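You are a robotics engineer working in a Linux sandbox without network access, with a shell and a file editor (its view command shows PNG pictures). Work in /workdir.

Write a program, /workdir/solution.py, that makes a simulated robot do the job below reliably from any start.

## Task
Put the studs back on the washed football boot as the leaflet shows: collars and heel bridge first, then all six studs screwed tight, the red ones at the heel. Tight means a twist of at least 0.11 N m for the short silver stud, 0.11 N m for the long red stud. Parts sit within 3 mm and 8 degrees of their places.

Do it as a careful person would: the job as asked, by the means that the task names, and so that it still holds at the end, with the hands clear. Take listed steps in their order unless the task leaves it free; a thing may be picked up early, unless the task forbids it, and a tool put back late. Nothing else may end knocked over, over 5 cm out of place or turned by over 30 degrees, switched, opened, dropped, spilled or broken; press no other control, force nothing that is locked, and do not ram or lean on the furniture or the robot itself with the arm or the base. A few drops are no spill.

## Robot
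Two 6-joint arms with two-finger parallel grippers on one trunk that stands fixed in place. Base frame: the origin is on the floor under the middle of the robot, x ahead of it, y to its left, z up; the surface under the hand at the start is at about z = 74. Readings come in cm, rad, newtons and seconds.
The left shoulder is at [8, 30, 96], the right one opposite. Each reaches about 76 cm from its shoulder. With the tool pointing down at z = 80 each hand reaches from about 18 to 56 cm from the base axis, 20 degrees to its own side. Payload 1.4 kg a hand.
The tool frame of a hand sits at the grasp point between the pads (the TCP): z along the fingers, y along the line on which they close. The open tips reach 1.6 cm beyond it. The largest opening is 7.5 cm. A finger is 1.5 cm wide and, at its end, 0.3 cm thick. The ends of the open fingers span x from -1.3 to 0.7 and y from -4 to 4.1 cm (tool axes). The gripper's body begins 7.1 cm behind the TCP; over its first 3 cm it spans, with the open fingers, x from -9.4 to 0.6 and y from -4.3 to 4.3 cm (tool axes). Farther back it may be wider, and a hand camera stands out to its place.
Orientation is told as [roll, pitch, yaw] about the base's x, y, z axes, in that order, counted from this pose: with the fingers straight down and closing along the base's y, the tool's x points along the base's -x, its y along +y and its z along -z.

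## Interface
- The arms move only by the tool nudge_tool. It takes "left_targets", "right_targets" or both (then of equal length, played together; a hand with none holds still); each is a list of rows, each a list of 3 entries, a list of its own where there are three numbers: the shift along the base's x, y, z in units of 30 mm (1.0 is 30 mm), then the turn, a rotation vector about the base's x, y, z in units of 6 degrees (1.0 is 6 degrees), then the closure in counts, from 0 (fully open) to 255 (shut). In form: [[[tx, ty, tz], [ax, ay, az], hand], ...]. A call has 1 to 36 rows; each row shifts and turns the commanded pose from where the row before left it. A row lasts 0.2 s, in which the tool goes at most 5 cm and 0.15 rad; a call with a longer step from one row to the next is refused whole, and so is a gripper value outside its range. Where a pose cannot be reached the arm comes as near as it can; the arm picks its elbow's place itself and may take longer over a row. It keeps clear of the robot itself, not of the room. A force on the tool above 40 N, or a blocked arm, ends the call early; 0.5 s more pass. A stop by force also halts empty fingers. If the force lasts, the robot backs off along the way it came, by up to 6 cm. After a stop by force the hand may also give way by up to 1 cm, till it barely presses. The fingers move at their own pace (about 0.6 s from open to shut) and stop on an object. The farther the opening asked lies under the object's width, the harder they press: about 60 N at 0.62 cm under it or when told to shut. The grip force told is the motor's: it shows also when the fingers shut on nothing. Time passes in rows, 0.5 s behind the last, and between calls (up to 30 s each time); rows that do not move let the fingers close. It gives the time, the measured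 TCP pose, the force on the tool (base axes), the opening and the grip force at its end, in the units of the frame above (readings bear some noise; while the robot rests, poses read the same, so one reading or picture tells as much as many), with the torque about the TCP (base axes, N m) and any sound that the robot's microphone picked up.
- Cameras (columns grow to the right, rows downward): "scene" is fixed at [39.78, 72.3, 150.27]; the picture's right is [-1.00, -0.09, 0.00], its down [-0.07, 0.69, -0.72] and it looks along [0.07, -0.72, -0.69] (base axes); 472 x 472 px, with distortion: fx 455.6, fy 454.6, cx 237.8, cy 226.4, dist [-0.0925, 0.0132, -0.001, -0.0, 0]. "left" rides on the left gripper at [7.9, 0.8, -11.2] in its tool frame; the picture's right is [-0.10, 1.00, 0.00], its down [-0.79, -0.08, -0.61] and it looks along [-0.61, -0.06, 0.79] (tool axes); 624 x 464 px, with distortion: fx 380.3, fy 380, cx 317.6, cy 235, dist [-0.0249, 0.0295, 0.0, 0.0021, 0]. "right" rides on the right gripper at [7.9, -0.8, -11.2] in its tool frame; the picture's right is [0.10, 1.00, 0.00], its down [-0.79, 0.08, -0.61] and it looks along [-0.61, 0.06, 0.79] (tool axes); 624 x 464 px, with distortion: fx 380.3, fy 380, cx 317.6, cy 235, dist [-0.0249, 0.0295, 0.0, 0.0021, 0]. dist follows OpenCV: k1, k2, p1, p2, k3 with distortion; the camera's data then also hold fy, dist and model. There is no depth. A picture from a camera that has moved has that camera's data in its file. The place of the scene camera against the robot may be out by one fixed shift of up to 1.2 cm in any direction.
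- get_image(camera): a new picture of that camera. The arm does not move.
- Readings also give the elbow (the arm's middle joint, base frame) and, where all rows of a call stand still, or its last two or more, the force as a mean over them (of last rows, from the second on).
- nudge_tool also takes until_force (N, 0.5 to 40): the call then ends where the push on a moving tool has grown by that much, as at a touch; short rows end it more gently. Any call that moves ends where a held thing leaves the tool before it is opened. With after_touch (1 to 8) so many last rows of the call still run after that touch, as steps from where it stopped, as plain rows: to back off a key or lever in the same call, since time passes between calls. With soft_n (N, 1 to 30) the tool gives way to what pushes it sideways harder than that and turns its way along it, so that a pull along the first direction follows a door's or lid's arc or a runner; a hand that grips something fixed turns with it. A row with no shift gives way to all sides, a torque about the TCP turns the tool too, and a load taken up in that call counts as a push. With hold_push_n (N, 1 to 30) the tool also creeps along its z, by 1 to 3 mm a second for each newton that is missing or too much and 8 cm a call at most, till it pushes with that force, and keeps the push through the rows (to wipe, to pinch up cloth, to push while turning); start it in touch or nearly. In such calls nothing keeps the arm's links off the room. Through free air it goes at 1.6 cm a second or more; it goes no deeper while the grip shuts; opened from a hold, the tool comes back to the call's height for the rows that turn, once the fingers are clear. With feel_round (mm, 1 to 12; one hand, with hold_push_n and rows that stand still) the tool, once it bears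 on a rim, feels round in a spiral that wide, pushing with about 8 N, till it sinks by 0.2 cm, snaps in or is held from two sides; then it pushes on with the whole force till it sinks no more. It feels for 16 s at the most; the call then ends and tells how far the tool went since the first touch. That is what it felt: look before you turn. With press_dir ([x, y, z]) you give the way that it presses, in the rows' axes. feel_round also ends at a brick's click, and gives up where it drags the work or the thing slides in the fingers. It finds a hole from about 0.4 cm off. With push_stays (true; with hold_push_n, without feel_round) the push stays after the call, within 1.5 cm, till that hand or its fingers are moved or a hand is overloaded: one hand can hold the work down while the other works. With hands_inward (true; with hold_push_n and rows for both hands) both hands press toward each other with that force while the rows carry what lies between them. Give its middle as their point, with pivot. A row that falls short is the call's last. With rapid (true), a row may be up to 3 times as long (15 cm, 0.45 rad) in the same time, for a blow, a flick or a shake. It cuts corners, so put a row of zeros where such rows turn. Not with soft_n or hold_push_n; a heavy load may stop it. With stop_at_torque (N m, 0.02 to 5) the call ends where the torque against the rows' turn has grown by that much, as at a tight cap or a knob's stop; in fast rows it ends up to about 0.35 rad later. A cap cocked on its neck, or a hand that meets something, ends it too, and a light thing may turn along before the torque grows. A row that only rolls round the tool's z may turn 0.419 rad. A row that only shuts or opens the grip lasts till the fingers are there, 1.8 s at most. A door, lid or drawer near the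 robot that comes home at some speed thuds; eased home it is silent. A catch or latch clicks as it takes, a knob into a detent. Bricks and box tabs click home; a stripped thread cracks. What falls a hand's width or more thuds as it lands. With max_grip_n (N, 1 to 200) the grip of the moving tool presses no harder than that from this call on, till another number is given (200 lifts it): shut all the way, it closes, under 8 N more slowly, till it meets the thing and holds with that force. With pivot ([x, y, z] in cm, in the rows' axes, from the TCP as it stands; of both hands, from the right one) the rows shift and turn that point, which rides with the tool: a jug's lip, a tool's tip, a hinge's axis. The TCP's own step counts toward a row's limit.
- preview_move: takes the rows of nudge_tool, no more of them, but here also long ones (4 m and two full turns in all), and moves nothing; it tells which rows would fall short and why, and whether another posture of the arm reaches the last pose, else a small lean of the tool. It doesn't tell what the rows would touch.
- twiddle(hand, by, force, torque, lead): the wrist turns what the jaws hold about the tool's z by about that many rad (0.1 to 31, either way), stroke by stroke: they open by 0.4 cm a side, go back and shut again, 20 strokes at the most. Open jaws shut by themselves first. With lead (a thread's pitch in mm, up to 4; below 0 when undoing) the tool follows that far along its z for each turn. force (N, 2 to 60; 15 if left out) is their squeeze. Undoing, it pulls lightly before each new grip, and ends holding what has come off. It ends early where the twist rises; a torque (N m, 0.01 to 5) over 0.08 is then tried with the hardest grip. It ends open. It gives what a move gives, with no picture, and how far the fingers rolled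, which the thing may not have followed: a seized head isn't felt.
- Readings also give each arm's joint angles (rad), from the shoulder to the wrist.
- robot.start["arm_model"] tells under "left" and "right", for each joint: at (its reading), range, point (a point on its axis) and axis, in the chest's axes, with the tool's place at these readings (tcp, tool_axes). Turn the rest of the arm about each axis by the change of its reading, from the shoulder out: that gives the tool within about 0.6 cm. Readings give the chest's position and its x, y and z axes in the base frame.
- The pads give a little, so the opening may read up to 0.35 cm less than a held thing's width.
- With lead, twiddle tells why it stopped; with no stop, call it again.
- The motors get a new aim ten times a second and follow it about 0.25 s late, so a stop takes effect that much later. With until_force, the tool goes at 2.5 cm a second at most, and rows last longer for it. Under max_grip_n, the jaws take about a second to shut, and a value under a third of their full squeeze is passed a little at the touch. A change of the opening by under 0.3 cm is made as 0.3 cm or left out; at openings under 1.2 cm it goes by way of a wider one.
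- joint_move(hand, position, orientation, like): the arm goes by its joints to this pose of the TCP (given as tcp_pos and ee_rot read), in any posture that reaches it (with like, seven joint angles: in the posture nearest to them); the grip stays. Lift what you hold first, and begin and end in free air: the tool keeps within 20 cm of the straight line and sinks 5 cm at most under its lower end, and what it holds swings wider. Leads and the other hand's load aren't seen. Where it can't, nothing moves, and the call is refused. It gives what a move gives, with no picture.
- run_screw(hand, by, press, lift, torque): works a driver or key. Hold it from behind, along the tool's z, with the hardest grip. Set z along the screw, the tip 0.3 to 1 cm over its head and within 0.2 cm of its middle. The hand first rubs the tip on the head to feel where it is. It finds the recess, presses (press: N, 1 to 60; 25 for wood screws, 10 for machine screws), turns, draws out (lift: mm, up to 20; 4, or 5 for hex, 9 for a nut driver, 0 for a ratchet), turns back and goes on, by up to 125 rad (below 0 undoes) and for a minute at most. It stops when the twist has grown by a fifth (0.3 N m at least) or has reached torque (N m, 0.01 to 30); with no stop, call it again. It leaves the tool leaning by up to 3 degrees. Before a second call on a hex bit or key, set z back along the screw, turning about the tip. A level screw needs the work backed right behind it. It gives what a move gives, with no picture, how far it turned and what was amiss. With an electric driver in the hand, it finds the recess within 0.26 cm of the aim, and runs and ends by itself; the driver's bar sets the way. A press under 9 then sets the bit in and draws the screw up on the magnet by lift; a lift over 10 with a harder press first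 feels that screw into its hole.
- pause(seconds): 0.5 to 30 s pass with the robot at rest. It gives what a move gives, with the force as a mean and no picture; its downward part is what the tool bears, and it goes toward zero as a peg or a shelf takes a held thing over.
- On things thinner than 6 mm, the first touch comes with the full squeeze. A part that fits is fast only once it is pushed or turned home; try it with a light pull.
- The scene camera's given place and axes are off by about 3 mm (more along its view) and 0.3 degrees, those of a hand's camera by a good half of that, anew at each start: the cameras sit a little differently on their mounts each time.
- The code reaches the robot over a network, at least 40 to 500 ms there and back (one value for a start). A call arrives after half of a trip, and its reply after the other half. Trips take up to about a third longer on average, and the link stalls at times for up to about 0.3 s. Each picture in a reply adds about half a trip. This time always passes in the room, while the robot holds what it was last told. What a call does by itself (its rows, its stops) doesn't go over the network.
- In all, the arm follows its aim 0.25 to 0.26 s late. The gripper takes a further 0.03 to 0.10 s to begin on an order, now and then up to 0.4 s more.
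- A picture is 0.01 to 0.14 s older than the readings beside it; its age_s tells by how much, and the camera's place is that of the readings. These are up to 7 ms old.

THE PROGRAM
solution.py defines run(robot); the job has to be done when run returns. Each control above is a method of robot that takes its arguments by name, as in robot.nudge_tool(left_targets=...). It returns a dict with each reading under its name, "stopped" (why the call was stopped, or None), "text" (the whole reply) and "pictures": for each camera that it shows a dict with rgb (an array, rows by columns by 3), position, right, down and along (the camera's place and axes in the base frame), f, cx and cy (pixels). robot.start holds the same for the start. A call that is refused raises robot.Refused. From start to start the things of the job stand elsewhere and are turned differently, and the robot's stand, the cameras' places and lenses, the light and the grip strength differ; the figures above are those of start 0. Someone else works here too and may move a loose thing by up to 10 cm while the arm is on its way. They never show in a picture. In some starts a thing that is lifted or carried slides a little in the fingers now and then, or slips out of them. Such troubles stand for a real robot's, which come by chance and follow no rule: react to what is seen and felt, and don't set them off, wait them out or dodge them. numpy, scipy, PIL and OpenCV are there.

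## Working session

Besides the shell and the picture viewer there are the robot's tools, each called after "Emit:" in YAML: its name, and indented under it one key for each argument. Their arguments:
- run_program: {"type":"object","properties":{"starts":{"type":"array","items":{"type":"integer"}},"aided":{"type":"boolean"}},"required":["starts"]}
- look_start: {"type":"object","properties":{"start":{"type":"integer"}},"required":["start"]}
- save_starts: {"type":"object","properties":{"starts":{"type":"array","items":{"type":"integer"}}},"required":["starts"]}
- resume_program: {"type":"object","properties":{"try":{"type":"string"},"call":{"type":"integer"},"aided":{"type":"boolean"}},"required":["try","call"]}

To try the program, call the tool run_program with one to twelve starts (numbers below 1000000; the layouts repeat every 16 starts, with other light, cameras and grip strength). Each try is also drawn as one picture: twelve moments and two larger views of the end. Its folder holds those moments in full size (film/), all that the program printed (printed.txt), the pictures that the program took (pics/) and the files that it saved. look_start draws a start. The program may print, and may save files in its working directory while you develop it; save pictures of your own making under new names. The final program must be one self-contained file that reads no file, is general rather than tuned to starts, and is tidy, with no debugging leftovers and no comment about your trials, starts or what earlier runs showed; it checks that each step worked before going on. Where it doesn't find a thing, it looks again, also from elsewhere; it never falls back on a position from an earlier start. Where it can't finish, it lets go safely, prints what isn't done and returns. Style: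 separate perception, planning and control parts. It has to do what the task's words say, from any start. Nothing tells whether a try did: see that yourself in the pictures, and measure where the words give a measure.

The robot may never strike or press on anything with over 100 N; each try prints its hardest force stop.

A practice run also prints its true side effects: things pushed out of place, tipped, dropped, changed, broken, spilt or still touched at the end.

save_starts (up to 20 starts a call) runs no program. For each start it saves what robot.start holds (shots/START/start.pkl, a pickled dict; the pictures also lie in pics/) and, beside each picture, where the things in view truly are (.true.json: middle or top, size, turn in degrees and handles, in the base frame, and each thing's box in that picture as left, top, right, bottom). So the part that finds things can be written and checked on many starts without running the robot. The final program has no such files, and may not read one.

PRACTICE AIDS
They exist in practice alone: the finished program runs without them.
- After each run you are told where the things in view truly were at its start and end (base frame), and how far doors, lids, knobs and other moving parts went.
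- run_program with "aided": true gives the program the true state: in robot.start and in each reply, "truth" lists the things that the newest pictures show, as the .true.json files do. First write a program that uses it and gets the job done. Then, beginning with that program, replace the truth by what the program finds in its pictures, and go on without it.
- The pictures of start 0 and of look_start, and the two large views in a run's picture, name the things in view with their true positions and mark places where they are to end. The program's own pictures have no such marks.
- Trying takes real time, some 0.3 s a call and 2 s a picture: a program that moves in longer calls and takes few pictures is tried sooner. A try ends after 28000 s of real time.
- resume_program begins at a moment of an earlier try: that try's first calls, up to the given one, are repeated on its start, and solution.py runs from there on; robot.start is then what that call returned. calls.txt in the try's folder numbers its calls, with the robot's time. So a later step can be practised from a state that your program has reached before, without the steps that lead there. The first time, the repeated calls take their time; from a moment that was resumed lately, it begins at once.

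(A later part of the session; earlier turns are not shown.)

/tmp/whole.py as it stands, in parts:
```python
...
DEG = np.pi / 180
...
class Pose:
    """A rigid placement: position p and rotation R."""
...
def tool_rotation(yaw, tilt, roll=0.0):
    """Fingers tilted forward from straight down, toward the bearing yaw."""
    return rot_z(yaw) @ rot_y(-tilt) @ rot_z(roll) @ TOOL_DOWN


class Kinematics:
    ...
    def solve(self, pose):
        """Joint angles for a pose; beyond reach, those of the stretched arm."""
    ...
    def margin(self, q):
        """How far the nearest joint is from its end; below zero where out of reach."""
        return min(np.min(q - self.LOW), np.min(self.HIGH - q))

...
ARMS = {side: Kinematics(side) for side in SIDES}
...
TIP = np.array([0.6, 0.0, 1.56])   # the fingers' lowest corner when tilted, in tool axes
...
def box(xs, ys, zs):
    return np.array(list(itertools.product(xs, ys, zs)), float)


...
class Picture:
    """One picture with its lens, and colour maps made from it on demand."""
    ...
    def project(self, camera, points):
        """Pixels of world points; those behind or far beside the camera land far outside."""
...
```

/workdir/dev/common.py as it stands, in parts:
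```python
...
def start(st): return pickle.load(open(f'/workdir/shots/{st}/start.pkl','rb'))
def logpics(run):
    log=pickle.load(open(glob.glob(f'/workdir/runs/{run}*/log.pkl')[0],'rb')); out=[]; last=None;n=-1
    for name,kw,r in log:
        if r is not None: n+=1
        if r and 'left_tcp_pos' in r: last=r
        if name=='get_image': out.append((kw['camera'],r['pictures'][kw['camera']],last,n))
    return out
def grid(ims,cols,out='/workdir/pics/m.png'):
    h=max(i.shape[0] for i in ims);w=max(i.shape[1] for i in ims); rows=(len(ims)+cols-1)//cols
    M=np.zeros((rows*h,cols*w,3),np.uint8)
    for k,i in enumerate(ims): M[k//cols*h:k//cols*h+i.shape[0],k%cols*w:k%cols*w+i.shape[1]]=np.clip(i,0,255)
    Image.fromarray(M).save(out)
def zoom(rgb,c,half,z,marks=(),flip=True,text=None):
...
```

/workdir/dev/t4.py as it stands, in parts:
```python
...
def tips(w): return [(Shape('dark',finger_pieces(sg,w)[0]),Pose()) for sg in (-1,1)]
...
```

```bash
cd /workdir/runs; cat $(ls -d */ | tail -1)printed.txt | cut -c1-220
```

```text
205 15N stud 30.0 tool 87.7 lagz 0.28 T [0.04 0.05 0.12] F [4.1 1.2 3.1] Taxis 0.150 w 1.32 15.3
206 15N stud 28.0 tool 84.9 lagz 0.49 T [-0.08  0.04  0.03] F [7.9 3.8 1.8] Taxis 0.091 w 1.32 15.9
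207 15N stud 25.0 tool 82.4 lagz 0.96 T [-0.04 -0.06  0.15] F [ 0.6 -0.4  0.6] Taxis 0.154 w 1.32 16.0
208 15N stud 23.0 tool 79.6 lagz 0.95 T [0.05 0.03 0.16] F [-2.9 -1.8 -0.6] Taxis 0.142 w 1.32 16.5
209 15N stud 21.0 tool 76.6 lagz 0.90 T [0.03 0.05 0.14] F [3.9 0.2 1. ] Taxis 0.167 w 1.35 17.5
210 15N stud 19.0 tool 73.6 lagz 0.97 T [ 0.   -0.07  0.13] F [-1.1 -0.6 -0.5] Taxis 0.123 w 1.35 17.4
211 15N stud 18.0 tool 70.5 lagz 0.92 T [0.02 0.03 0.15] F [3.4 0.3 1.2] Taxis 0.173 w 1.35 18.8
212 15N stud 18.0 tool 67.4 lagz 0.94 T [-0.04  0.08  0.15] F [3.5 1.5 1.3] Taxis 0.171 w 1.38 18.3
213 15N stud 17.0 tool 64.4 lagz 0.80 T [-0.06  0.06  0.14] F [2.8 1.5 1.8] Taxis 0.155 w 1.4 19.5
214 15N stud 17.0 tool 61.6 lagz 1.05 T [0.   0.   0.14] F [2.1 0.  0. ] Taxis 0.152 w 1.43 18.8
215 15N stud 17.0 tool 58.5 lagz 0.80 T [-0.05  0.08  0.14] F [2.5 1.3 2.9] Taxis 0.149 w 1.46 19.8
216 15N stud 17.0 tool 55.4 lagz 0.77 T [0.03 0.02 0.11] F [ 0.5  0.2 -0.4] Taxis 0.112 w 1.46 18.6
217 15N stud 17.0 tool 52.4 lagz 0.76 T [-0.02 -0.04  0.16] F [-3.9 -2.4 -1.7] Taxis 0.140 w 1.49 19.1
218 15N stud 17.0 tool 49.3 lagz 0.80 T [-0.04  0.07  0.12] F [2.  0.9 0. ] Taxis 0.128 w 1.49 19.3
219 15N stud 17.0 tool 46.2 lagz 0.76 T [ 0.01 -0.05  0.09] F [-0.3  0.2  0.3] Taxis 0.088 w 1.49 19.2
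220 15N stud 17.0 tool 42.8 lagz 0.47 T [0.01 0.04 0.09] F [2.  1.1 0.9] Taxis 0.095 w 1.49 18.9
221 15N stud 16.0 tool 39.7 lagz 0.24 T [-0.1   0.08  0.06] F [5.3 4.  0.4] Taxis 0.075 w 1.49 18.7
222 15N stud 17.0 tool 36.9 lagz 0.44 T [-0.02  0.01  0.05] F [ 0.5 -0.2  0.5] Taxis 0.053 w 1.46 18.5
223 15N stud 17.0 tool 33.7 lagz 0.36 T [ 0.07 -0.03  0.08] F [-3.9 -4.7 -0.7] Taxis 0.086 w 1.46 17.2
224 15N stud 17.0 tool 30.7 lagz 0.24 T [ 0.03 -0.02  0.04] F [-1.5 -0.9 -1.6] Taxis 0.039 w 1.43 15.9
225 15N stud 17.0 tool 27.4 lagz 0.05 T [ 0.09  0.08 -0.03] F [1.3 1.3 2.4] Taxis -0.033 w 1.4 14.1
226 15N stud 17.0 tool 24.5 lagz 0.19 T [-0.03 -0.04 -0.01] F [-0.8 -1.4 -0.9] Taxis -0.005 w 1.38 12.1
227 15N stud 17.0 tool 21.2 lagz -0.01 T [ 0.   -0.02 -0.01] F [-1.8 -1.  -0.4] Taxis -0.010 w 1.35 11.2
228 15N stud 17.0 tool 18.9 lagz 0.37 T [ 0.05 -0.03  0.02] F [-1.3 -1.6 -1.2] Taxis 0.026 w 1.32 17.0
229 15N stud 17.0 tool 16.2 lagz 0.59 T [ 0.11 -0.04  0.22] F [-6.  -7.1 -1.9] Taxis 0.254 w 1.32 16.1
230 15N stud 16.0 tool 13.6 lagz 0.99 T [-0.03 -0.01  0.2 ] F [-0.7 -2.1 -1.7] Taxis 0.212 w 1.32 17.4
231 15N stud 16.0 tool 10.9 lagz 1.16 T [-0.05  0.08  0.21] F [2.8 1.5 1. ] Taxis 0.204 w 1.35 17.9
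232 15N stud 16.0 tool 8.1 lagz 1.17 T [ 0.11 -0.03  0.29] F [-5.7 -6.2 -1.8] Taxis 0.329 w 1.35 18.9
233 15N stud 15.0 tool 4.9 lagz 0.93 T [-0.01  0.04  0.13] F [0.1 0.6 1.4] Taxis 0.126 w 1.38 18.6
234 15N stud 15.0 tool 1.7 lagz 1.02 T [0.02 0.   0.15] F [-0.2 -0.3  0.4] Taxis 0.152 w 1.43 17.9
238 grip stud 15.0 tool 76.0 lagz 0.16 T [-0.03  0.    0.01] F [0.6 0.8 0.3] Taxis 0.012 w 1.3 23.9
239 25N stud 15.0 tool 73.5 lagz 0.91 T [ 0.06 -0.01  0.13] F [1.9 1.1 1.2] Taxis 0.142 w 1.3 24.0
240 25N stud 14.0 tool 70.9 lagz 1.14 T [0.04 0.06 0.29] F [5.7 1.7 2.3] Taxis 0.326 w 1.32 25.2
241 25N stud 13.0 tool 68.2 lagz 1.42 T [-0.12  0.    0.24] F [5.2 1.3 2.3] Taxis 0.273 w 1.32 25.9
242 25N stud 12.0 tool 65.0 lagz 1.25 T [0.   0.1  0.18] F [3.8 0.6 1.3] Taxis 0.204 w 1.35 26.0
243 25N stud 11.0 tool 62.4 lagz 1.71 T [-0.06  0.03  0.2 ] F [3.  0.3 1.3] Taxis 0.218 w 1.35 27.4
244 25N stud 10.0 tool 59.1 lagz 1.34 T [-0.05 -0.08  0.32] F [-4.6 -3.5  0.9] Taxis 0.295 w 1.38 28.9
245 25N stud 10.0 tool 56.1 lagz 1.35 T [-0.03  0.01  0.15] F [ 1.1 -0.4 -0.3] Taxis 0.157 w 1.43 24.0
246 25N stud 10.0 tool 52.9 lagz 1.09 T [0.03 0.07 0.21] F [3.  2.  1.3] Taxis 0.217 w 1.43 25.2
247 25N stud 9.0 tool 49.9 lagz 1.26 T [-0.05  0.04  0.18] F [4.  1.3 1.9] Taxis 0.195 w 1.46 26.3
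248 25N stud 9.0 tool 46.7 lagz 1.13 T [0.02 0.01 0.17] F [2.9 1.  1.6] Taxis 0.180 w 1.46 27.1
249 25N stud 9.0 tool 43.7 lagz 0.85 T [0.07 0.01 0.14] F [ 0.2 -0.8  0.1] Taxis 0.143 w 1.46 27.6
250 25N stud 9.0 tool 40.6 lagz 0.88 T [-0.01  0.1   0.12] F [1.9 2.6 0.6] Taxis 0.119 w 1.46 27.8
251 25N stud 9.0 tool 37.3 lagz 0.66 T [0.13 0.02 0.14] F [-1.4 -1.5  0. ] Taxis 0.140 w 1.46 28.0
252 25N stud 9.0 tool 34.4 lagz 0.67 T [ 0.04 -0.04  0.09] F [-1.8 -2.3 -1.1] Taxis 0.093 w 1.46 27.6
253 25N stud 9.0 tool 31.1 lagz 0.48 T [0.07 0.03 0.05] F [-3.5 -2.8 -1.5] Taxis 0.051 w 1.46 26.4
254 25N stud 9.0 tool 27.9 lagz 0.38 T [ 0.1  -0.02  0.06] F [-1.3 -1.3 -0.9] Taxis 0.061 w 1.46 25.7
255 25N stud 9.0 tool 24.4 lagz 0.08 T [0.06 0.04 0.01] F [4.5 2.8 0.2] Taxis 0.013 w 1.43 25.4
256 25N stud 9.0 tool 21.5 lagz 0.21 T [ 0.02 -0.04  0.01] F [-2.  -1.7 -1.6] Taxis 0.014 w 1.4 23.5
257 25N stud 9.0 tool 18.3 lagz 0.06 T [ 0.   -0.02  0.02] F [-3.4 -3.7 -0.7] Taxis 0.029 w 1.38 21.8
258 25N stud 9.0 tool 15.0 lagz -0.15 T [ 0.06 -0.02 -0.02] F [-1.6 -0.6 -0.4] Taxis -0.020 w 1.35 22.9
259 25N stud 9.0 tool 12.5 lagz 0.31 T [ 0.01 -0.02  0.05] F [-3.1 -2.6 -0.6] Taxis 0.057 w 1.32 21.4
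260 25N stud 9.0 tool 10.1 lagz 0.69 T [ 0.1  -0.05  0.1 ] F [-1.3 -3.  -0.2] Taxis 0.115 w 1.3 20.2
261 25N stud 9.0 tool 7.4 lagz 0.73 T [ 0.03 -0.06  0.29] F [-5.  -5.1 -2.1] Taxis 0.315 w 1.32 21.2
262 25N stud 9.0 tool 5.1 lagz 1.35 T [ 0.06 -0.07  0.3 ] F [-6.  -7.4 -1.1] Taxis 0.343 w 1.32 22.1
263 25N stud 9.0 tool 2.3 lagz 1.46 T [0.04 0.   0.21] F [ 0.  -1.   0.8] Taxis 0.216 w 1.35 23.7
267 grip stud 9.0 tool 75.3 lagz -0.53 T [-0.01  0.21 -0.11] F [0.7 0.6 0.2] Taxis -0.107 w 1.3 59.3
268 200N stud 9.0 tool 71.7 lagz -0.34 T [-0.02  0.15  0.04] F [7.3 3.3 2. ] Taxis 0.089 w 1.27 58.3
269 200N stud 9.0 tool 69.8 lagz 0.69 T [0.05 0.14 0.2 ] F [7.8 2.6 1.4] Taxis 0.246 w 1.27 59.3
270 200N stud 9.0 tool 67.8 lagz 1.20 T [-0.09  0.12  0.24] F [ 1.8 -0.9  2. ] Taxis 0.254 w 1.27 59.3
271 200N stud 6.0 tool 65.2 lagz 1.64 T [-0.13  0.03  0.23] F [0.5 0.4 1.9] Taxis 0.232 w 1.27 59.0
272 200N stud 4.0 tool 62.7 lagz 1.81 T [-0.06  0.02  0.25] F [2.6 0.6 1.6] Taxis 0.265 w 1.27 58.9
273 200N stud 1.0 tool 59.8 lagz 1.85 T [-0.14  0.06  0.31] F [2.9 0.4 1.2] Taxis 0.327 w 1.27 58.7
274 200N stud -1.0 tool 57.1 lagz 2.07 T [0.1  0.02 0.44] F [-0.9 -3.   0.9] Taxis 0.445 w 1.27 59.8
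275 200N stud -3.0 tool 54.4 lagz 2.26 T [0.13 0.   0.54] F [-4.8 -5.2 -0.4] Taxis 0.533 w 1.27 58.8
276 200N stud -5.0 tool 51.6 lagz 2.54 T [-0.07 -0.06  0.41] F [2.5 0.2 1.3] Taxis 0.424 w 1.27 59.1
277 200N stud -8.0 tool 48.7 lagz 2.58 T [-0.04  0.07  0.46] F [ 1.7 -1.1  2.1] Taxis 0.474 w 1.27 58.8
278 200N stud -10.0 tool 45.9 lagz 2.90 T [-0.13 -0.06  0.45] F [ 1.8 -0.4  0.8] Taxis 0.461 w 1.3 58.8
279 200N stud -13.0 tool 43.0 lagz 2.81 T [0.   0.09 0.57] F [3.8 0.5 0.5] Taxis 0.585 w 1.3 58.5
280 200N stud -14.0 tool 40.3 lagz 2.97 T [0.11 0.04 0.63] F [-0.2 -2.   1.1] Taxis 0.639 w 1.3 58.5
281 200N stud -15.0 tool 37.3 lagz 2.94 T [ 0.17 -0.09  0.57] F [-6.5 -5.1 -1.7] Taxis 0.570 w 1.32 58.7
282 200N stud -15.0 tool 34.1 lagz 2.72 T [0.07 0.09 0.58] F [4.9 1.7 1.7] Taxis 0.590 w 1.35 59.3
283 200N stud -16.0 tool 31.0 lagz 2.66 T [-0.07 -0.07  0.41] F [-0.9 -3.  -1. ] Taxis 0.423 w 1.38 59.1
284 200N stud -16.0 tool 27.5 lagz 2.27 T [ 0.1  -0.04  0.44] F [-2.2 -4.   0.9] Taxis 0.455 w 1.38 59.2
285 200N stud -17.0 tool 24.6 lagz 2.34 T [ 0.07 -0.06  0.34] F [-1.4 -2.  -0.8] Taxis 0.347 w 1.4 59.2
286 200N stud -17.0 tool 21.1 lagz 1.90 T [-0.07 -0.09  0.33] F [-4.5 -5.2 -1. ] Taxis 0.352 w 1.43 59.1
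287 200N stud -17.0 tool 17.9 lagz 1.79 T [-0.09  0.02  0.28] F [-2.1 -2.5 -0.3] Taxis 0.289 w 1.43 58.8
288 200N stud -17.0 tool 14.4 lagz 1.61 T [-0.01 -0.03  0.22] F [-0.7 -2.8  0. ] Taxis 0.235 w 1.43 59.0
289 200N stud -17.0 tool 11.4 lagz 1.60 T [0.05 0.01 0.3 ] F [-4.6 -5.  -0.1] Taxis 0.322 w 1.43 59.3
290 200N stud -17.0 tool 7.4 lagz 0.81 T [-0.15  0.04  0.12] F [ 2.2  2.6 -0.1] Taxis 0.112 w 1.43 59.8
291 200N stud -17.0 tool 4.1 lagz 0.73 T [-0.1  -0.06  0.08] F [-2.1 -3.4 -0.6] Taxis 0.096 w 1.43 58.6
292 200N stud -17.0 tool 0.7 lagz 0.38 T [-0.01 -0.05  0.13] F [1.  0.9 0.1] Taxis 0.128 w 1.4 59.3
```

```bash
cd /workdir/dev; cat > t12.py <<'E'
from common import *
M=ARMS['left']
def reach(R,tip,z):
    best=0
    for r in np.arange(40,80,.1):
        p=Pose(np.array([6+r,30,z])-R@tip,R)
        if M.margin(M.solve(p))>0: best=r
    return best
cam=box((6.6,9.2),(-.5,2.1),(-12.5,-9.9)); palm=box((-9.4,.6),(-5,5),(-5.5,-10))
for roll in (0,30,45,60,90):
    out=[]
    for tilt in (20,30,35,40,45,50,55,60,65):
        R=tool_rotation(0,tilt*DEG,roll*DEG); tips=box((-.37,.6),(-.29,.29),(1.56,)); tip=tips[np.argmin((tips@R.T)[:,2])]
        z=74.15 if roll==0 else 74.85
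        out.append('%d: %.1f (%.1f %.1f)'%(tilt,reach(R,tip,z),((cam-tip)@R.T)[:,2].min()+z-74,((palm-tip)@R.T)[:,2].min()+z-74))
    print(roll,' | '.join(out))
print('yaw range at the stud')
for r in (40,44,48,50,52,54,56,58,60,62):
    out=[]
    for tilt in (15,20,25,30,35,40,45,50,55,60):
        ok=[y for y in range(0,130,2) if M.margin(M.solve(Pose(np.array([6+r,30,90.6])-tool_rotation(y*DEG,tilt*DEG)@TIP,tool_rotation(y*DEG,tilt*DEG))))>0.0]
        out.append('%d:%s'%(tilt,'%d-%d'%(ok[0],ok[-1]) if ok else '-'))
    print(r,' '.join(out))
print('yaw range on the table')
for r in (16,20,25,30,35,40,44,48,52,56,60,64):
    out=[]
    for tilt in (-35,-30,-20,0,10,20,30,40,48):
        ok=[y for y in range(0,181,2) if M.margin(M.solve(Pose(np.array([6+r,30,74.2])-tool_rotation(y*DEG,tilt*DEG)@TIP,tool_rotation(y*DEG,tilt*DEG))))>0.0]
        out.append('%d:%s'%(tilt,'%d-%d'%(ok[0],ok[-1]) if ok else '-'))
    print(r,' '.join(out))
ims=[]
for st,heel in ((2,(49.9,11.8)),(18,(49.9,11.8)),(82,(49.9,11.8))):
    p=start(st)['pictures']['scene']; pic=Picture(p); u=pic.project(pic.told,[50,2,82])[0]
    ims.append(zoom(p['rgb'],u,110,2.5,flip=False))
P=logpics('005')
for i in (0,12,13): ims.append(P[i][1]['rgb'][::-1,::-1])
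grid(ims,3)
E
python t12.py
```

```text
0 20: 57.4 (8.0 6.8) | 30: 61.9 (5.8 6.3) | 35: 64.0 (4.6 5.9) | 40: 66.1 (3.4 5.6) | 45: 68.0 (2.2 5.1) | 50: 69.8 (0.9 4.7) | 55: 71.5 (-0.3 4.2) | 60: 72.9 (-1.6 3.7) | 65: 74.2 (-2.8 3.1)
30 20: 57.8 (8.8 6.7) | 30: 62.3 (6.6 5.8) | 35: 64.4 (5.4 5.3) | 40: 66.4 (4.3 4.7) | 45: 68.4 (3.0 4.2) | 50: 70.2 (1.8 3.6) | 55: 71.8 (0.6 3.0) | 60: 73.2 (-0.7 2.3) | 65: 74.4 (-1.9 1.7)
45 20: 58.4 (9.1 6.3) | 30: 62.9 (7.1 5.3) | 35: 65.0 (6.0 4.7) | 40: 67.0 (4.9 4.1) | 45: 68.8 (3.7 3.5) | 50: 70.6 (2.6 2.8) | 55: 72.1 (1.4 2.2) | 60: 73.4 (0.2 1.5) | 65: 74.5 (-1.0 0.8)
60 20: 59.3 (9.6 6.1) | 30: 63.7 (7.8 4.9) | 35: 65.7 (6.9 4.3) | 40: 67.7 (5.9 3.6) | 45: 69.5 (4.8 3.0) | 50: 71.1 (3.7 2.3) | 55: 72.5 (2.6 1.6) | 60: 73.8 (1.5 0.8) | 65: 74.8 (0.4 0.1)
90 20: 61.7 (11.0 5.9) | 30: 65.9 (9.9 4.6) | 35: 67.8 (9.2 3.9) | 40: 69.5 (8.5 3.2) | 45: 71.2 (7.7 2.5) | 50: 72.6 (6.8 1.8) | 55: 73.8 (5.9 1.0) | 60: 74.7 (5.0 0.3) | 65: 75.3 (4.1 -0.4)
yaw range at the stud
40 15:0-114 20:0-112 25:0-110 30:0-106 35:0-100 40:0-96 45:0-92 50:0-90 55:0-86 60:0-84
44 15:0-114 20:0-106 25:0-100 30:0-96 35:0-92 40:0-90 45:0-88 50:0-86 55:0-84 60:0-82
48 15:0-84 20:0-84 25:0-84 30:0-84 35:0-84 40:0-82 45:0-82 50:0-82 55:0-80 60:0-78
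50 15:0-56 20:0-70 25:0-76 30:0-78 35:0-78 40:0-78 45:0-78 50:0-78 55:0-78 60:0-78
52 15:- 20:0-46 25:0-62 30:0-68 35:0-72 40:0-74 45:0-74 50:0-74 55:0-76 60:0-76
54 15:- 20:- 25:0-42 30:0-56 35:0-62 40:0-66 45:0-68 50:0-70 55:0-72 60:0-72
56 15:- 20:- 25:- 30:0-40 35:0-52 40:0-58 45:0-62 50:0-64 55:0-66 60:0-68
58 15:- 20:- 25:- 30:0-12 35:0-38 40:0-48 45:0-54 50:0-58 55:0-62 60:0-64
60 15:- 20:- 25:- 30:- 35:0-20 40:0-38 45:0-46 50:0-52 55:0-56 60:0-60
62 15:- 20:- 25:- 30:- 35:- 40:0-22 45:0-38 50:0-46 55:0-50 60:0-54
yaw range on the table
16 -35:0-140 -30:0-136 -20:0-132 0:0-132 10:0-120 20:0-108 30:48-96 40:52-82 48:50-70
20 -35:0-142 -30:0-140 -20:0-142 0:0-128 10:0-120 20:0-110 30:0-100 40:40-88 48:44-78
25 -35:0-144 -30:0-142 -20:0-138 0:0-126 10:0-118 20:0-110 30:0-102 40:0-92 48:28-84
30 -35:0-138 -30:0-136 -20:0-134 0:0-124 10:0-118 20:0-112 30:0-104 40:0-96 48:0-88
35 -35:40-134 -30:20-132 -20:0-130 0:0-122 10:0-118 20:0-112 30:0-104 40:0-98 48:0-92
40 -35:60-130 -30:52-130 -20:20-128 0:0-122 10:0-118 20:0-112 30:0-106 40:0-100 48:0-94
44 -35:74-128 -30:68-128 -20:52-126 0:0-122 10:0-118 20:0-112 30:0-106 40:0-100 48:0-94
48 -35:86-128 -30:82-128 -20:74-126 0:0-120 10:0-116 20:0-112 30:0-106 40:0-100 48:0-96
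52 -35:96-126 -30:96-126 -20:92-124 0:78-120 10:0-116 20:0-106 30:0-94 40:0-88 48:0-86
56 -35:108-124 -30:108-124 -20:108-124 0:- 10:- 20:0-48 30:0-68 40:0-72 48:0-74
60 -35:118-124 -30:120-124 -20:- 0:- 10:- 20:- 30:0-38 40:0-56 48:0-62
64 -35:- -30:- -20:- 0:- 10:- 20:- 30:- 40:0-32 48:0-46
```

View /workdir/pics/m.png

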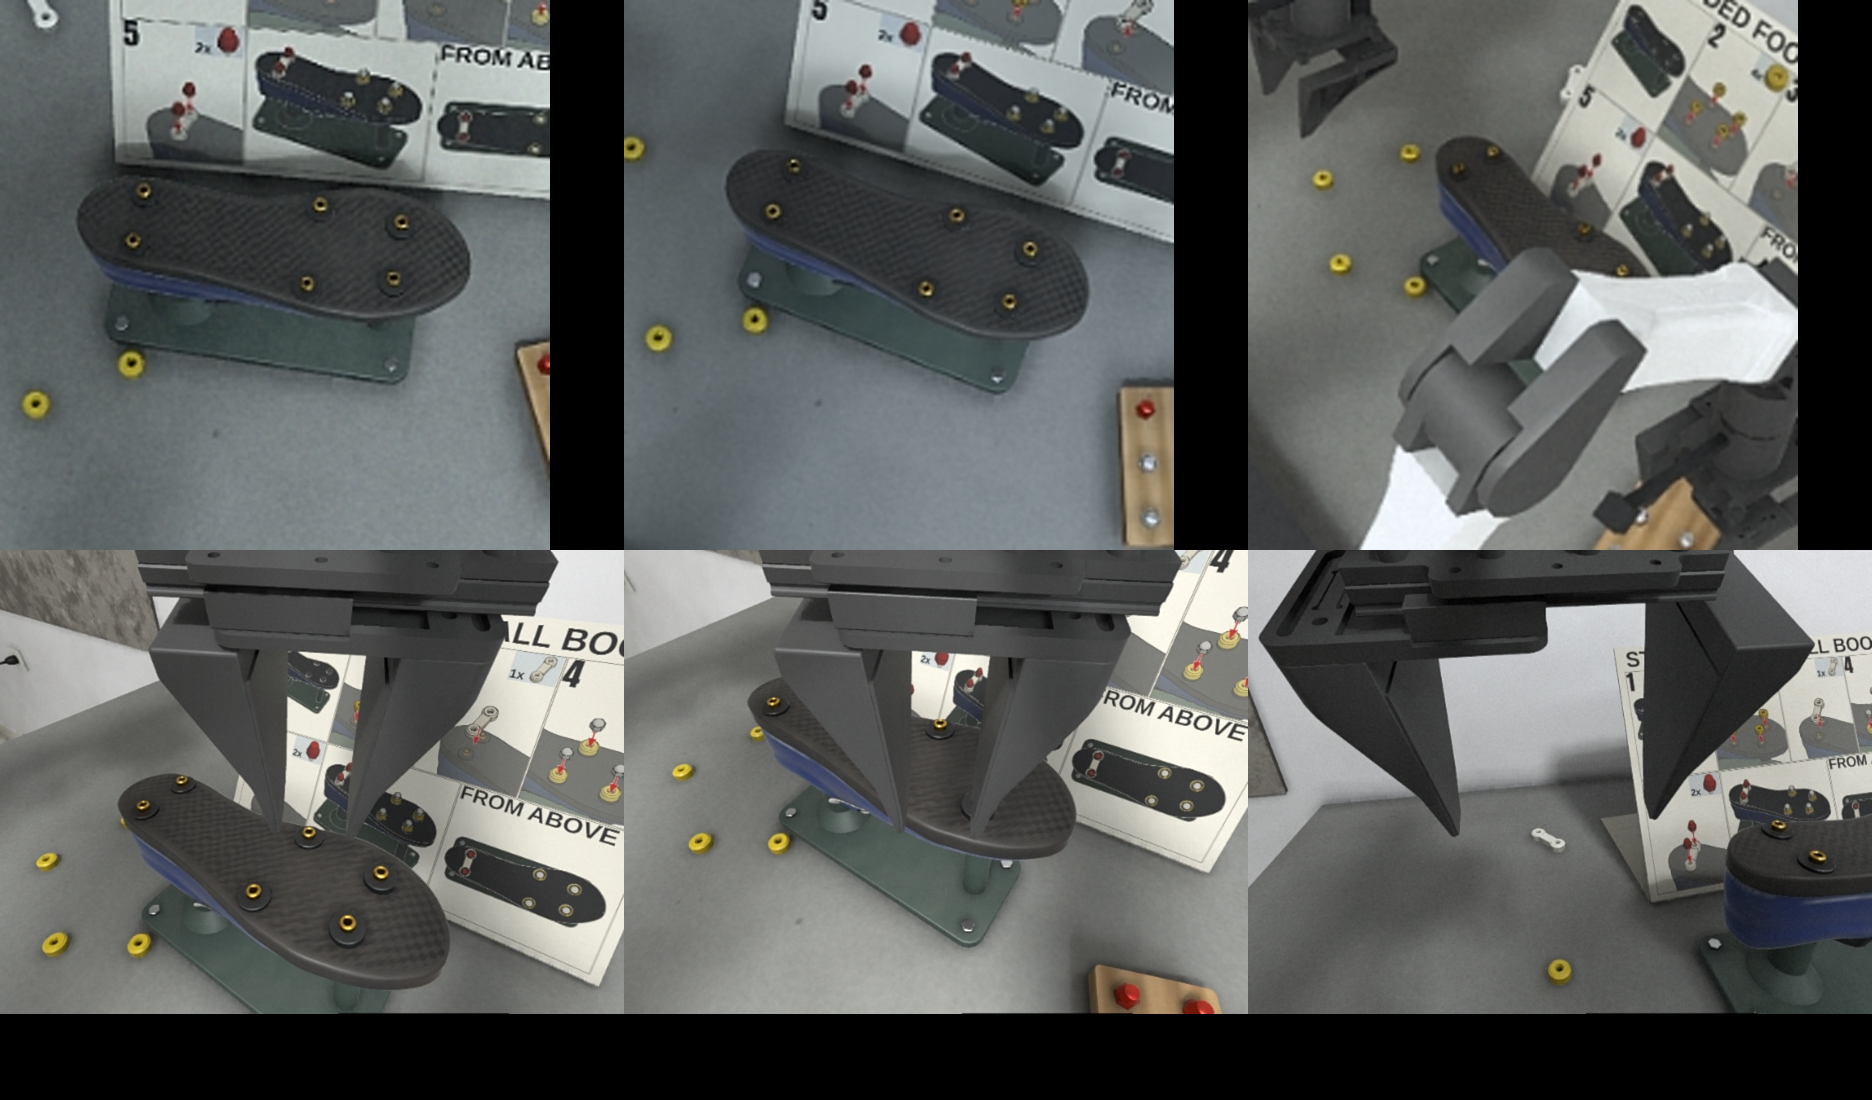

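```bash
cd /workdir; ls; ls src dev runs; cat src/a_geometry.py src/b_models.py
```

```text
dev
pics
runs
shots
solution.py
src
start0
dev:
ba1.py
ba2.py
base0.py
build.sh
common.py
geo.py
harness.py
kin.py
lib1.py
mont.py
sock0.py
t1.py
t10.py
t11.py
t12.py
t2.py
t3.py
t4.py
t5.py
t6.py
t7.py
t8.py
t9.py
tips.py
tips2.py
x1.py
x2.py
x3.py
x4.py
x5.py

runs:
002_start1
003_start2
005_start2
006_start9
007_start2
008_start2
009_start2
010_start2
011_start2

src:
a_geometry.py
b_models.py
c_vision.py
d_belief.py
h_arm.py
import itertools

import cv2
import numpy as np
from scipy import ndimage
from scipy.linalg import block_diag
from scipy.spatial import ConvexHull

# =============================================================================
# Geometry and kinematics (cm, rad)
# =============================================================================

UP = np.array([0.0, 0.0, 1.0])
DEG = np.pi / 180
SIDES = ("left", "right")
TOOL_DOWN = np.diag([-1.0, 1.0, -1.0])


def rot_x(a):
    c, s = np.cos(a), np.sin(a)
    return np.array([[1, 0, 0], [0, c, -s], [0, s, c]])


def rot_y(a):
    c, s = np.cos(a), np.sin(a)
    return np.array([[c, 0, s], [0, 1, 0], [-s, 0, c]])


def rot_z(a):
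    c, s = np.cos(a), np.sin(a)
    return np.array([[c, -s, 0], [s, c, 0], [0, 0, 1]])


def rot_exp(vector):
    return cv2.Rodrigues(np.asarray(vector, float))[0]


def rot_log(R):
    w = np.array([R[2, 1] - R[1, 2], R[0, 2] - R[2, 0], R[1, 0] - R[0, 1]]) / 2
    sine, cosine = np.linalg.norm(w), (np.trace(R) - 1) / 2
    if sine < 1e-6 and cosine < 0:
        return cv2.Rodrigues(R)[0].ravel()
    return w * np.arctan2(sine, cosine) / max(sine, 1e-12)


def wrap(angle, period=2 * np.pi):
    return (angle + period / 2) % period - period / 2


def heading(angle):
    return np.array([np.cos(angle), np.sin(angle), 0.0])


def bearing(vector):
    return np.arctan2(vector[1], vector[0])


def level_gap(a, b):
    return np.hypot(a[0] - b[0], a[1] - b[1])


class Pose:
    """A rigid placement: position p and rotation R."""

    def __init__(self, p=(0, 0, 0), R=None):
        self.p = np.array(p, float)
        self.R = np.eye(3) if R is None else R

    def __matmul__(self, other):
        return Pose(self.p + self.R @ other.p, self.R @ other.R)

    def inverse(self):
        return Pose(-self.R.T @ self.p, self.R.T)

    def apply(self, points):
        return np.asarray(points, float) @ self.R.T + self.p

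    def local(self, points):
        return (np.asarray(points, float) - self.p) @ self.R

    def shifted(self, shift):
        return Pose(self.p + shift, self.R)

    def turned(self, R, about):
        return Pose(about + R @ (self.p - about), R @ self.R)

    def twisted(self, twist):
        return Pose(self.p + twist[:3], rot_exp(twist[3:]) @ self.R)

    def twist_to(self, other):
        return np.r_[other.p - self.p, rot_log(other.R @ self.R.T)]


def tool_rotation(yaw, tilt, roll=0.0):
    """Fingers tilted forward from straight down, toward the bearing yaw."""
    return rot_z(yaw) @ rot_y(-tilt) @ rot_z(roll) @ TOOL_DOWN


class Kinematics:
    """Closed-form model of one arm: swing, shoulder, elbow, wrist pitch, wrist yaw, roll."""

    SHOULDER_OUT, UPPER_ARM, WRIST_LINK = 2.0, 26.4, 7.4
    FOREARM = np.array([24.5, 0.0, 6.0])
    FLANGE = np.array([[0.0, 0, 1], [0, 1, 0], [-1, 0, 0]])
    WRIST_TO_TCP = np.array([4.4, 0.0, 16.635])
    LOW = np.array([-2.5, -1.5, 0.36, -1.51, -1.51, -2.03])
    HIGH = np.array([2.5, 2.03, 3.0, 1.51, 1.51, 2.03])

    def __init__(self, side):
        self.base = np.array([6.0, 30.0 if side == "left" else -30.0, 96.0])

    def chain(self, q):
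        """The tool's pose, and a point on each joint's axis with that axis."""
        R = rot_z(q[0])
        shoulder, across = self.base + R[:, 0] * self.SHOULDER_OUT, R[:, 1]
        R = R @ rot_y(q[1])
        elbow = shoulder + R[:, 2] * self.UPPER_ARM
        R = R @ rot_y(q[2] - np.pi / 2)
        wrist = elbow + R @ self.FOREARM
        R = R @ rot_y(q[3])
        hand, yaw_axis = wrist + R[:, 0] * self.WRIST_LINK, R[:, 2]
        R = R @ rot_z(q[4]) @ rot_x(q[5]) @ self.FLANGE
        points = np.array([self.base, shoulder, elbow, wrist, hand, hand])
        axes = np.array([UP, across, across, across, yaw_axis, R[:, 2]])
        return Pose(hand + R @ self.WRIST_TO_TCP, R), points, axes

    def forward(self, q):
        return self.chain(q)[0]

    def solve(self, pose):
        """Joint angles for a pose; beyond reach, those of the stretched arm."""
        hand = pose.p - pose.R @ self.WRIST_TO_TCP - self.base
        swing = bearing(hand)
        M = rot_z(-swing) @ pose.R @ self.FLANGE.T
        pitch = np.arctan2(-M[2, 0], M[0, 0])
        out = np.hypot(*hand[:2]) - self.SHOULDER_OUT - self.WRIST_LINK * np.cos(pitch)
        rise = hand[2] + self.WRIST_LINK * np.sin(pitch)
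        a, b = self.UPPER_ARM, np.linalg.norm(self.FOREARM)
        bend = np.arccos(np.clip((out**2 + rise**2 - a * a - b * b) / (2 * a * b), -1, 1))
        shoulder = np.arctan2(out, rise) - np.arctan2(b * np.sin(bend), a + b * np.cos(bend))
        elbow = bend + np.arctan2(self.FOREARM[2], self.FOREARM[0])
        return np.array([swing, shoulder, elbow, pitch - shoulder - elbow + np.pi / 2,
                         np.arcsin(np.clip(M[1, 0], -1, 1)), np.arctan2(-M[1, 2], M[1, 1])])

    def margin(self, q):
        """How far the nearest joint is from its end; below zero where out of reach."""
        return min(np.min(q - self.LOW), np.min(self.HIGH - q))

    def error_basis(self, q):
        """Tool twists for joint offsets, a skewed gripper mount and sag, in units of their spread."""
        tool, points, axes = self.chain(q)
        joints = np.c_[np.cross(axes, tool.p - points), axes].T
        mount = np.kron(np.eye(2), tool.R)
        weight_at = points[5] + 7 * tool.R[:, 2]
        load = np.sum(axes * np.cross(weight_at - points, -UP), axis=1) / 30
        return np.c_[joints * [0.02, 0.015, 0.02, 0.04, 0.04, 0.04],
                     mount * [0.5, 0.5, 0.5, 0.04, 0.04, 0.04],
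                     (joints * load)[:, 1:5] * [0.015, 0.02, 0.04, 0.04],
                     np.eye(6) * [0.3, 0.3, 0.3, 0.006, 0.006, 0.006]]


ARMS = {side: Kinematics(side) for side in SIDES}

# =============================================================================
# Shapes of the things and of the hand
# =============================================================================

TABLE_Z = 74.0
SEAT_HEIGHT = 15.9              # the pads on the sole, above the table
COLLAR_HEIGHT = 1.0
BLOCK_HEIGHT = 2.0
SHANK_LENGTH = 1.1
HEX_HEIGHT = 0.8
SOCKETS = np.array([[2.0, 0, 0], [-2.0, 0, 0], [2.9, -12.8, 0], [-3.3, -12.8, 0],
                    [2.5, -18.8, 0], [-1.9, -18.8, 0]])
HEEL, FOREFOOT = (0, 1), (2, 3, 4, 5)
BLOCK_HOLES = np.array([[x, y, BLOCK_HEIGHT] for x in (-4.5, 0, 4.5) for y in (2.3, -2.3)])
TIP = np.array([0.6, 0.0, 1.56])   # the fingers' lowest corner when tilted, in tool axes


def lathe(*profile, sides=32, at=(0, 0)):
    """Points of a body of revolution, from (radius, height) pairs."""
    angles = np.arange(sides) * 2 * np.pi / sides
    return np.vstack([np.c_[at[0] + r * np.cos(angles), at[1] + r * np.sin(angles), np.full(sides, z)]
                      for r, z in profile])


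def box(xs, ys, zs):
    return np.array(list(itertools.product(xs, ys, zs)), float)


class Shape:
    """A union of convex pieces; hue names the colour by which its outline is told."""

    def __init__(self, hue, *pieces):
        self.hue, self.pieces = hue, pieces
        self.faces = [np.unique(ConvexHull(piece).equations.round(4), axis=0) for piece in pieces]
        points = np.vstack(pieces)
        self.middle = (points.min(0) + points.max(0)) / 2
        self.radius = np.linalg.norm(points - self.middle, axis=1).max()

    def blocks(self, eye, points, grow, skip=None):
        """Which of the points are hidden from the eye (both in the shape's own frame)."""
        hidden = np.zeros(len(points), bool)
        for k, faces in enumerate(self.faces):
            start = faces[:, :3] @ eye + faces[:, 3] - grow
            slope = (points - eye) @ faces[:, :3].T
            t = -start / np.where(np.abs(slope) < 1e-9, 1e-9, slope)
            enter = np.where(slope < 0, t, 0).max(axis=1)
            leave = np.where(slope >= 0, t, 1).min(axis=1)
            hidden |= (enter < leave) if skip is None else (enter < leave) & (skip != k)
        return hidden

    def distance(self, points):
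        """A lower bound on each point's distance from the shape."""
        return np.min([(points @ f[:, :3].T + f[:, 3]).max(axis=1) for f in self.faces], axis=0)


FINGER_TIP = np.vstack([box((-0.37, 0.6), (0, 0.29), (1.56,)), box((-1.4, 0.6), (0, 0.52), (0.5,))])
FINGER_BLADE = np.vstack([box((-1.4, 0.6), (0, 0.6), (0.6,)), box((-4.2, 0.6), (0, 1.7), (-2.5,)),
                          box((-8.5, 0.6), (0, 2.6), (-5.6, -6.8))])
FINGERS = [(sign, Shape(hue, piece * [1, sign, 1]))
           for hue, piece in (("dark", FINGER_TIP), (None, FINGER_BLADE)) for sign in (1, -1)]
PALM = Shape(None, box((-9.4, 0.6), (-5.0, 5.0), (-5.5, -10.0)))


def gripper_parts(width):
    return [(shape, Pose([0, sign * width / 2, 0])) for sign, shape in FINGERS] + [(PALM, Pose())]


COLLAR_PROFILE = ((1.0, 0), (1.05, 0.06), (1.05, 0.83), (0.87, COLLAR_HEIGHT))
HEX = lathe((0.808, 0), (0.808, HEX_HEIGHT), sides=6)
BOSS = Shape("brass", lathe((0.46, 0.4), (0.36, 0.5)))
COLLAR = Shape("yellow", lathe(*COLLAR_PROFILE))
BRIDGE = Shape("white", lathe(*COLLAR_PROFILE, at=(2, 0)), lathe(*COLLAR_PROFILE, at=(-2, 0)),
               box((-2, 2), (-0.6, 0.6), (0, 0.85)))
RED_HEAD = Shape("red", HEX, lathe((0.68, HEX_HEIGHT), (0.45, 1.6), (0.25, 1.7)))
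BLOCK = Shape("wood", np.vstack([lathe((0.4, 0), (0.4, BLOCK_HEIGHT), sides=12, at=(x, y))
                                 for x in (-6.1, 6.1) for y in (-3.8, 3.8)]))
```

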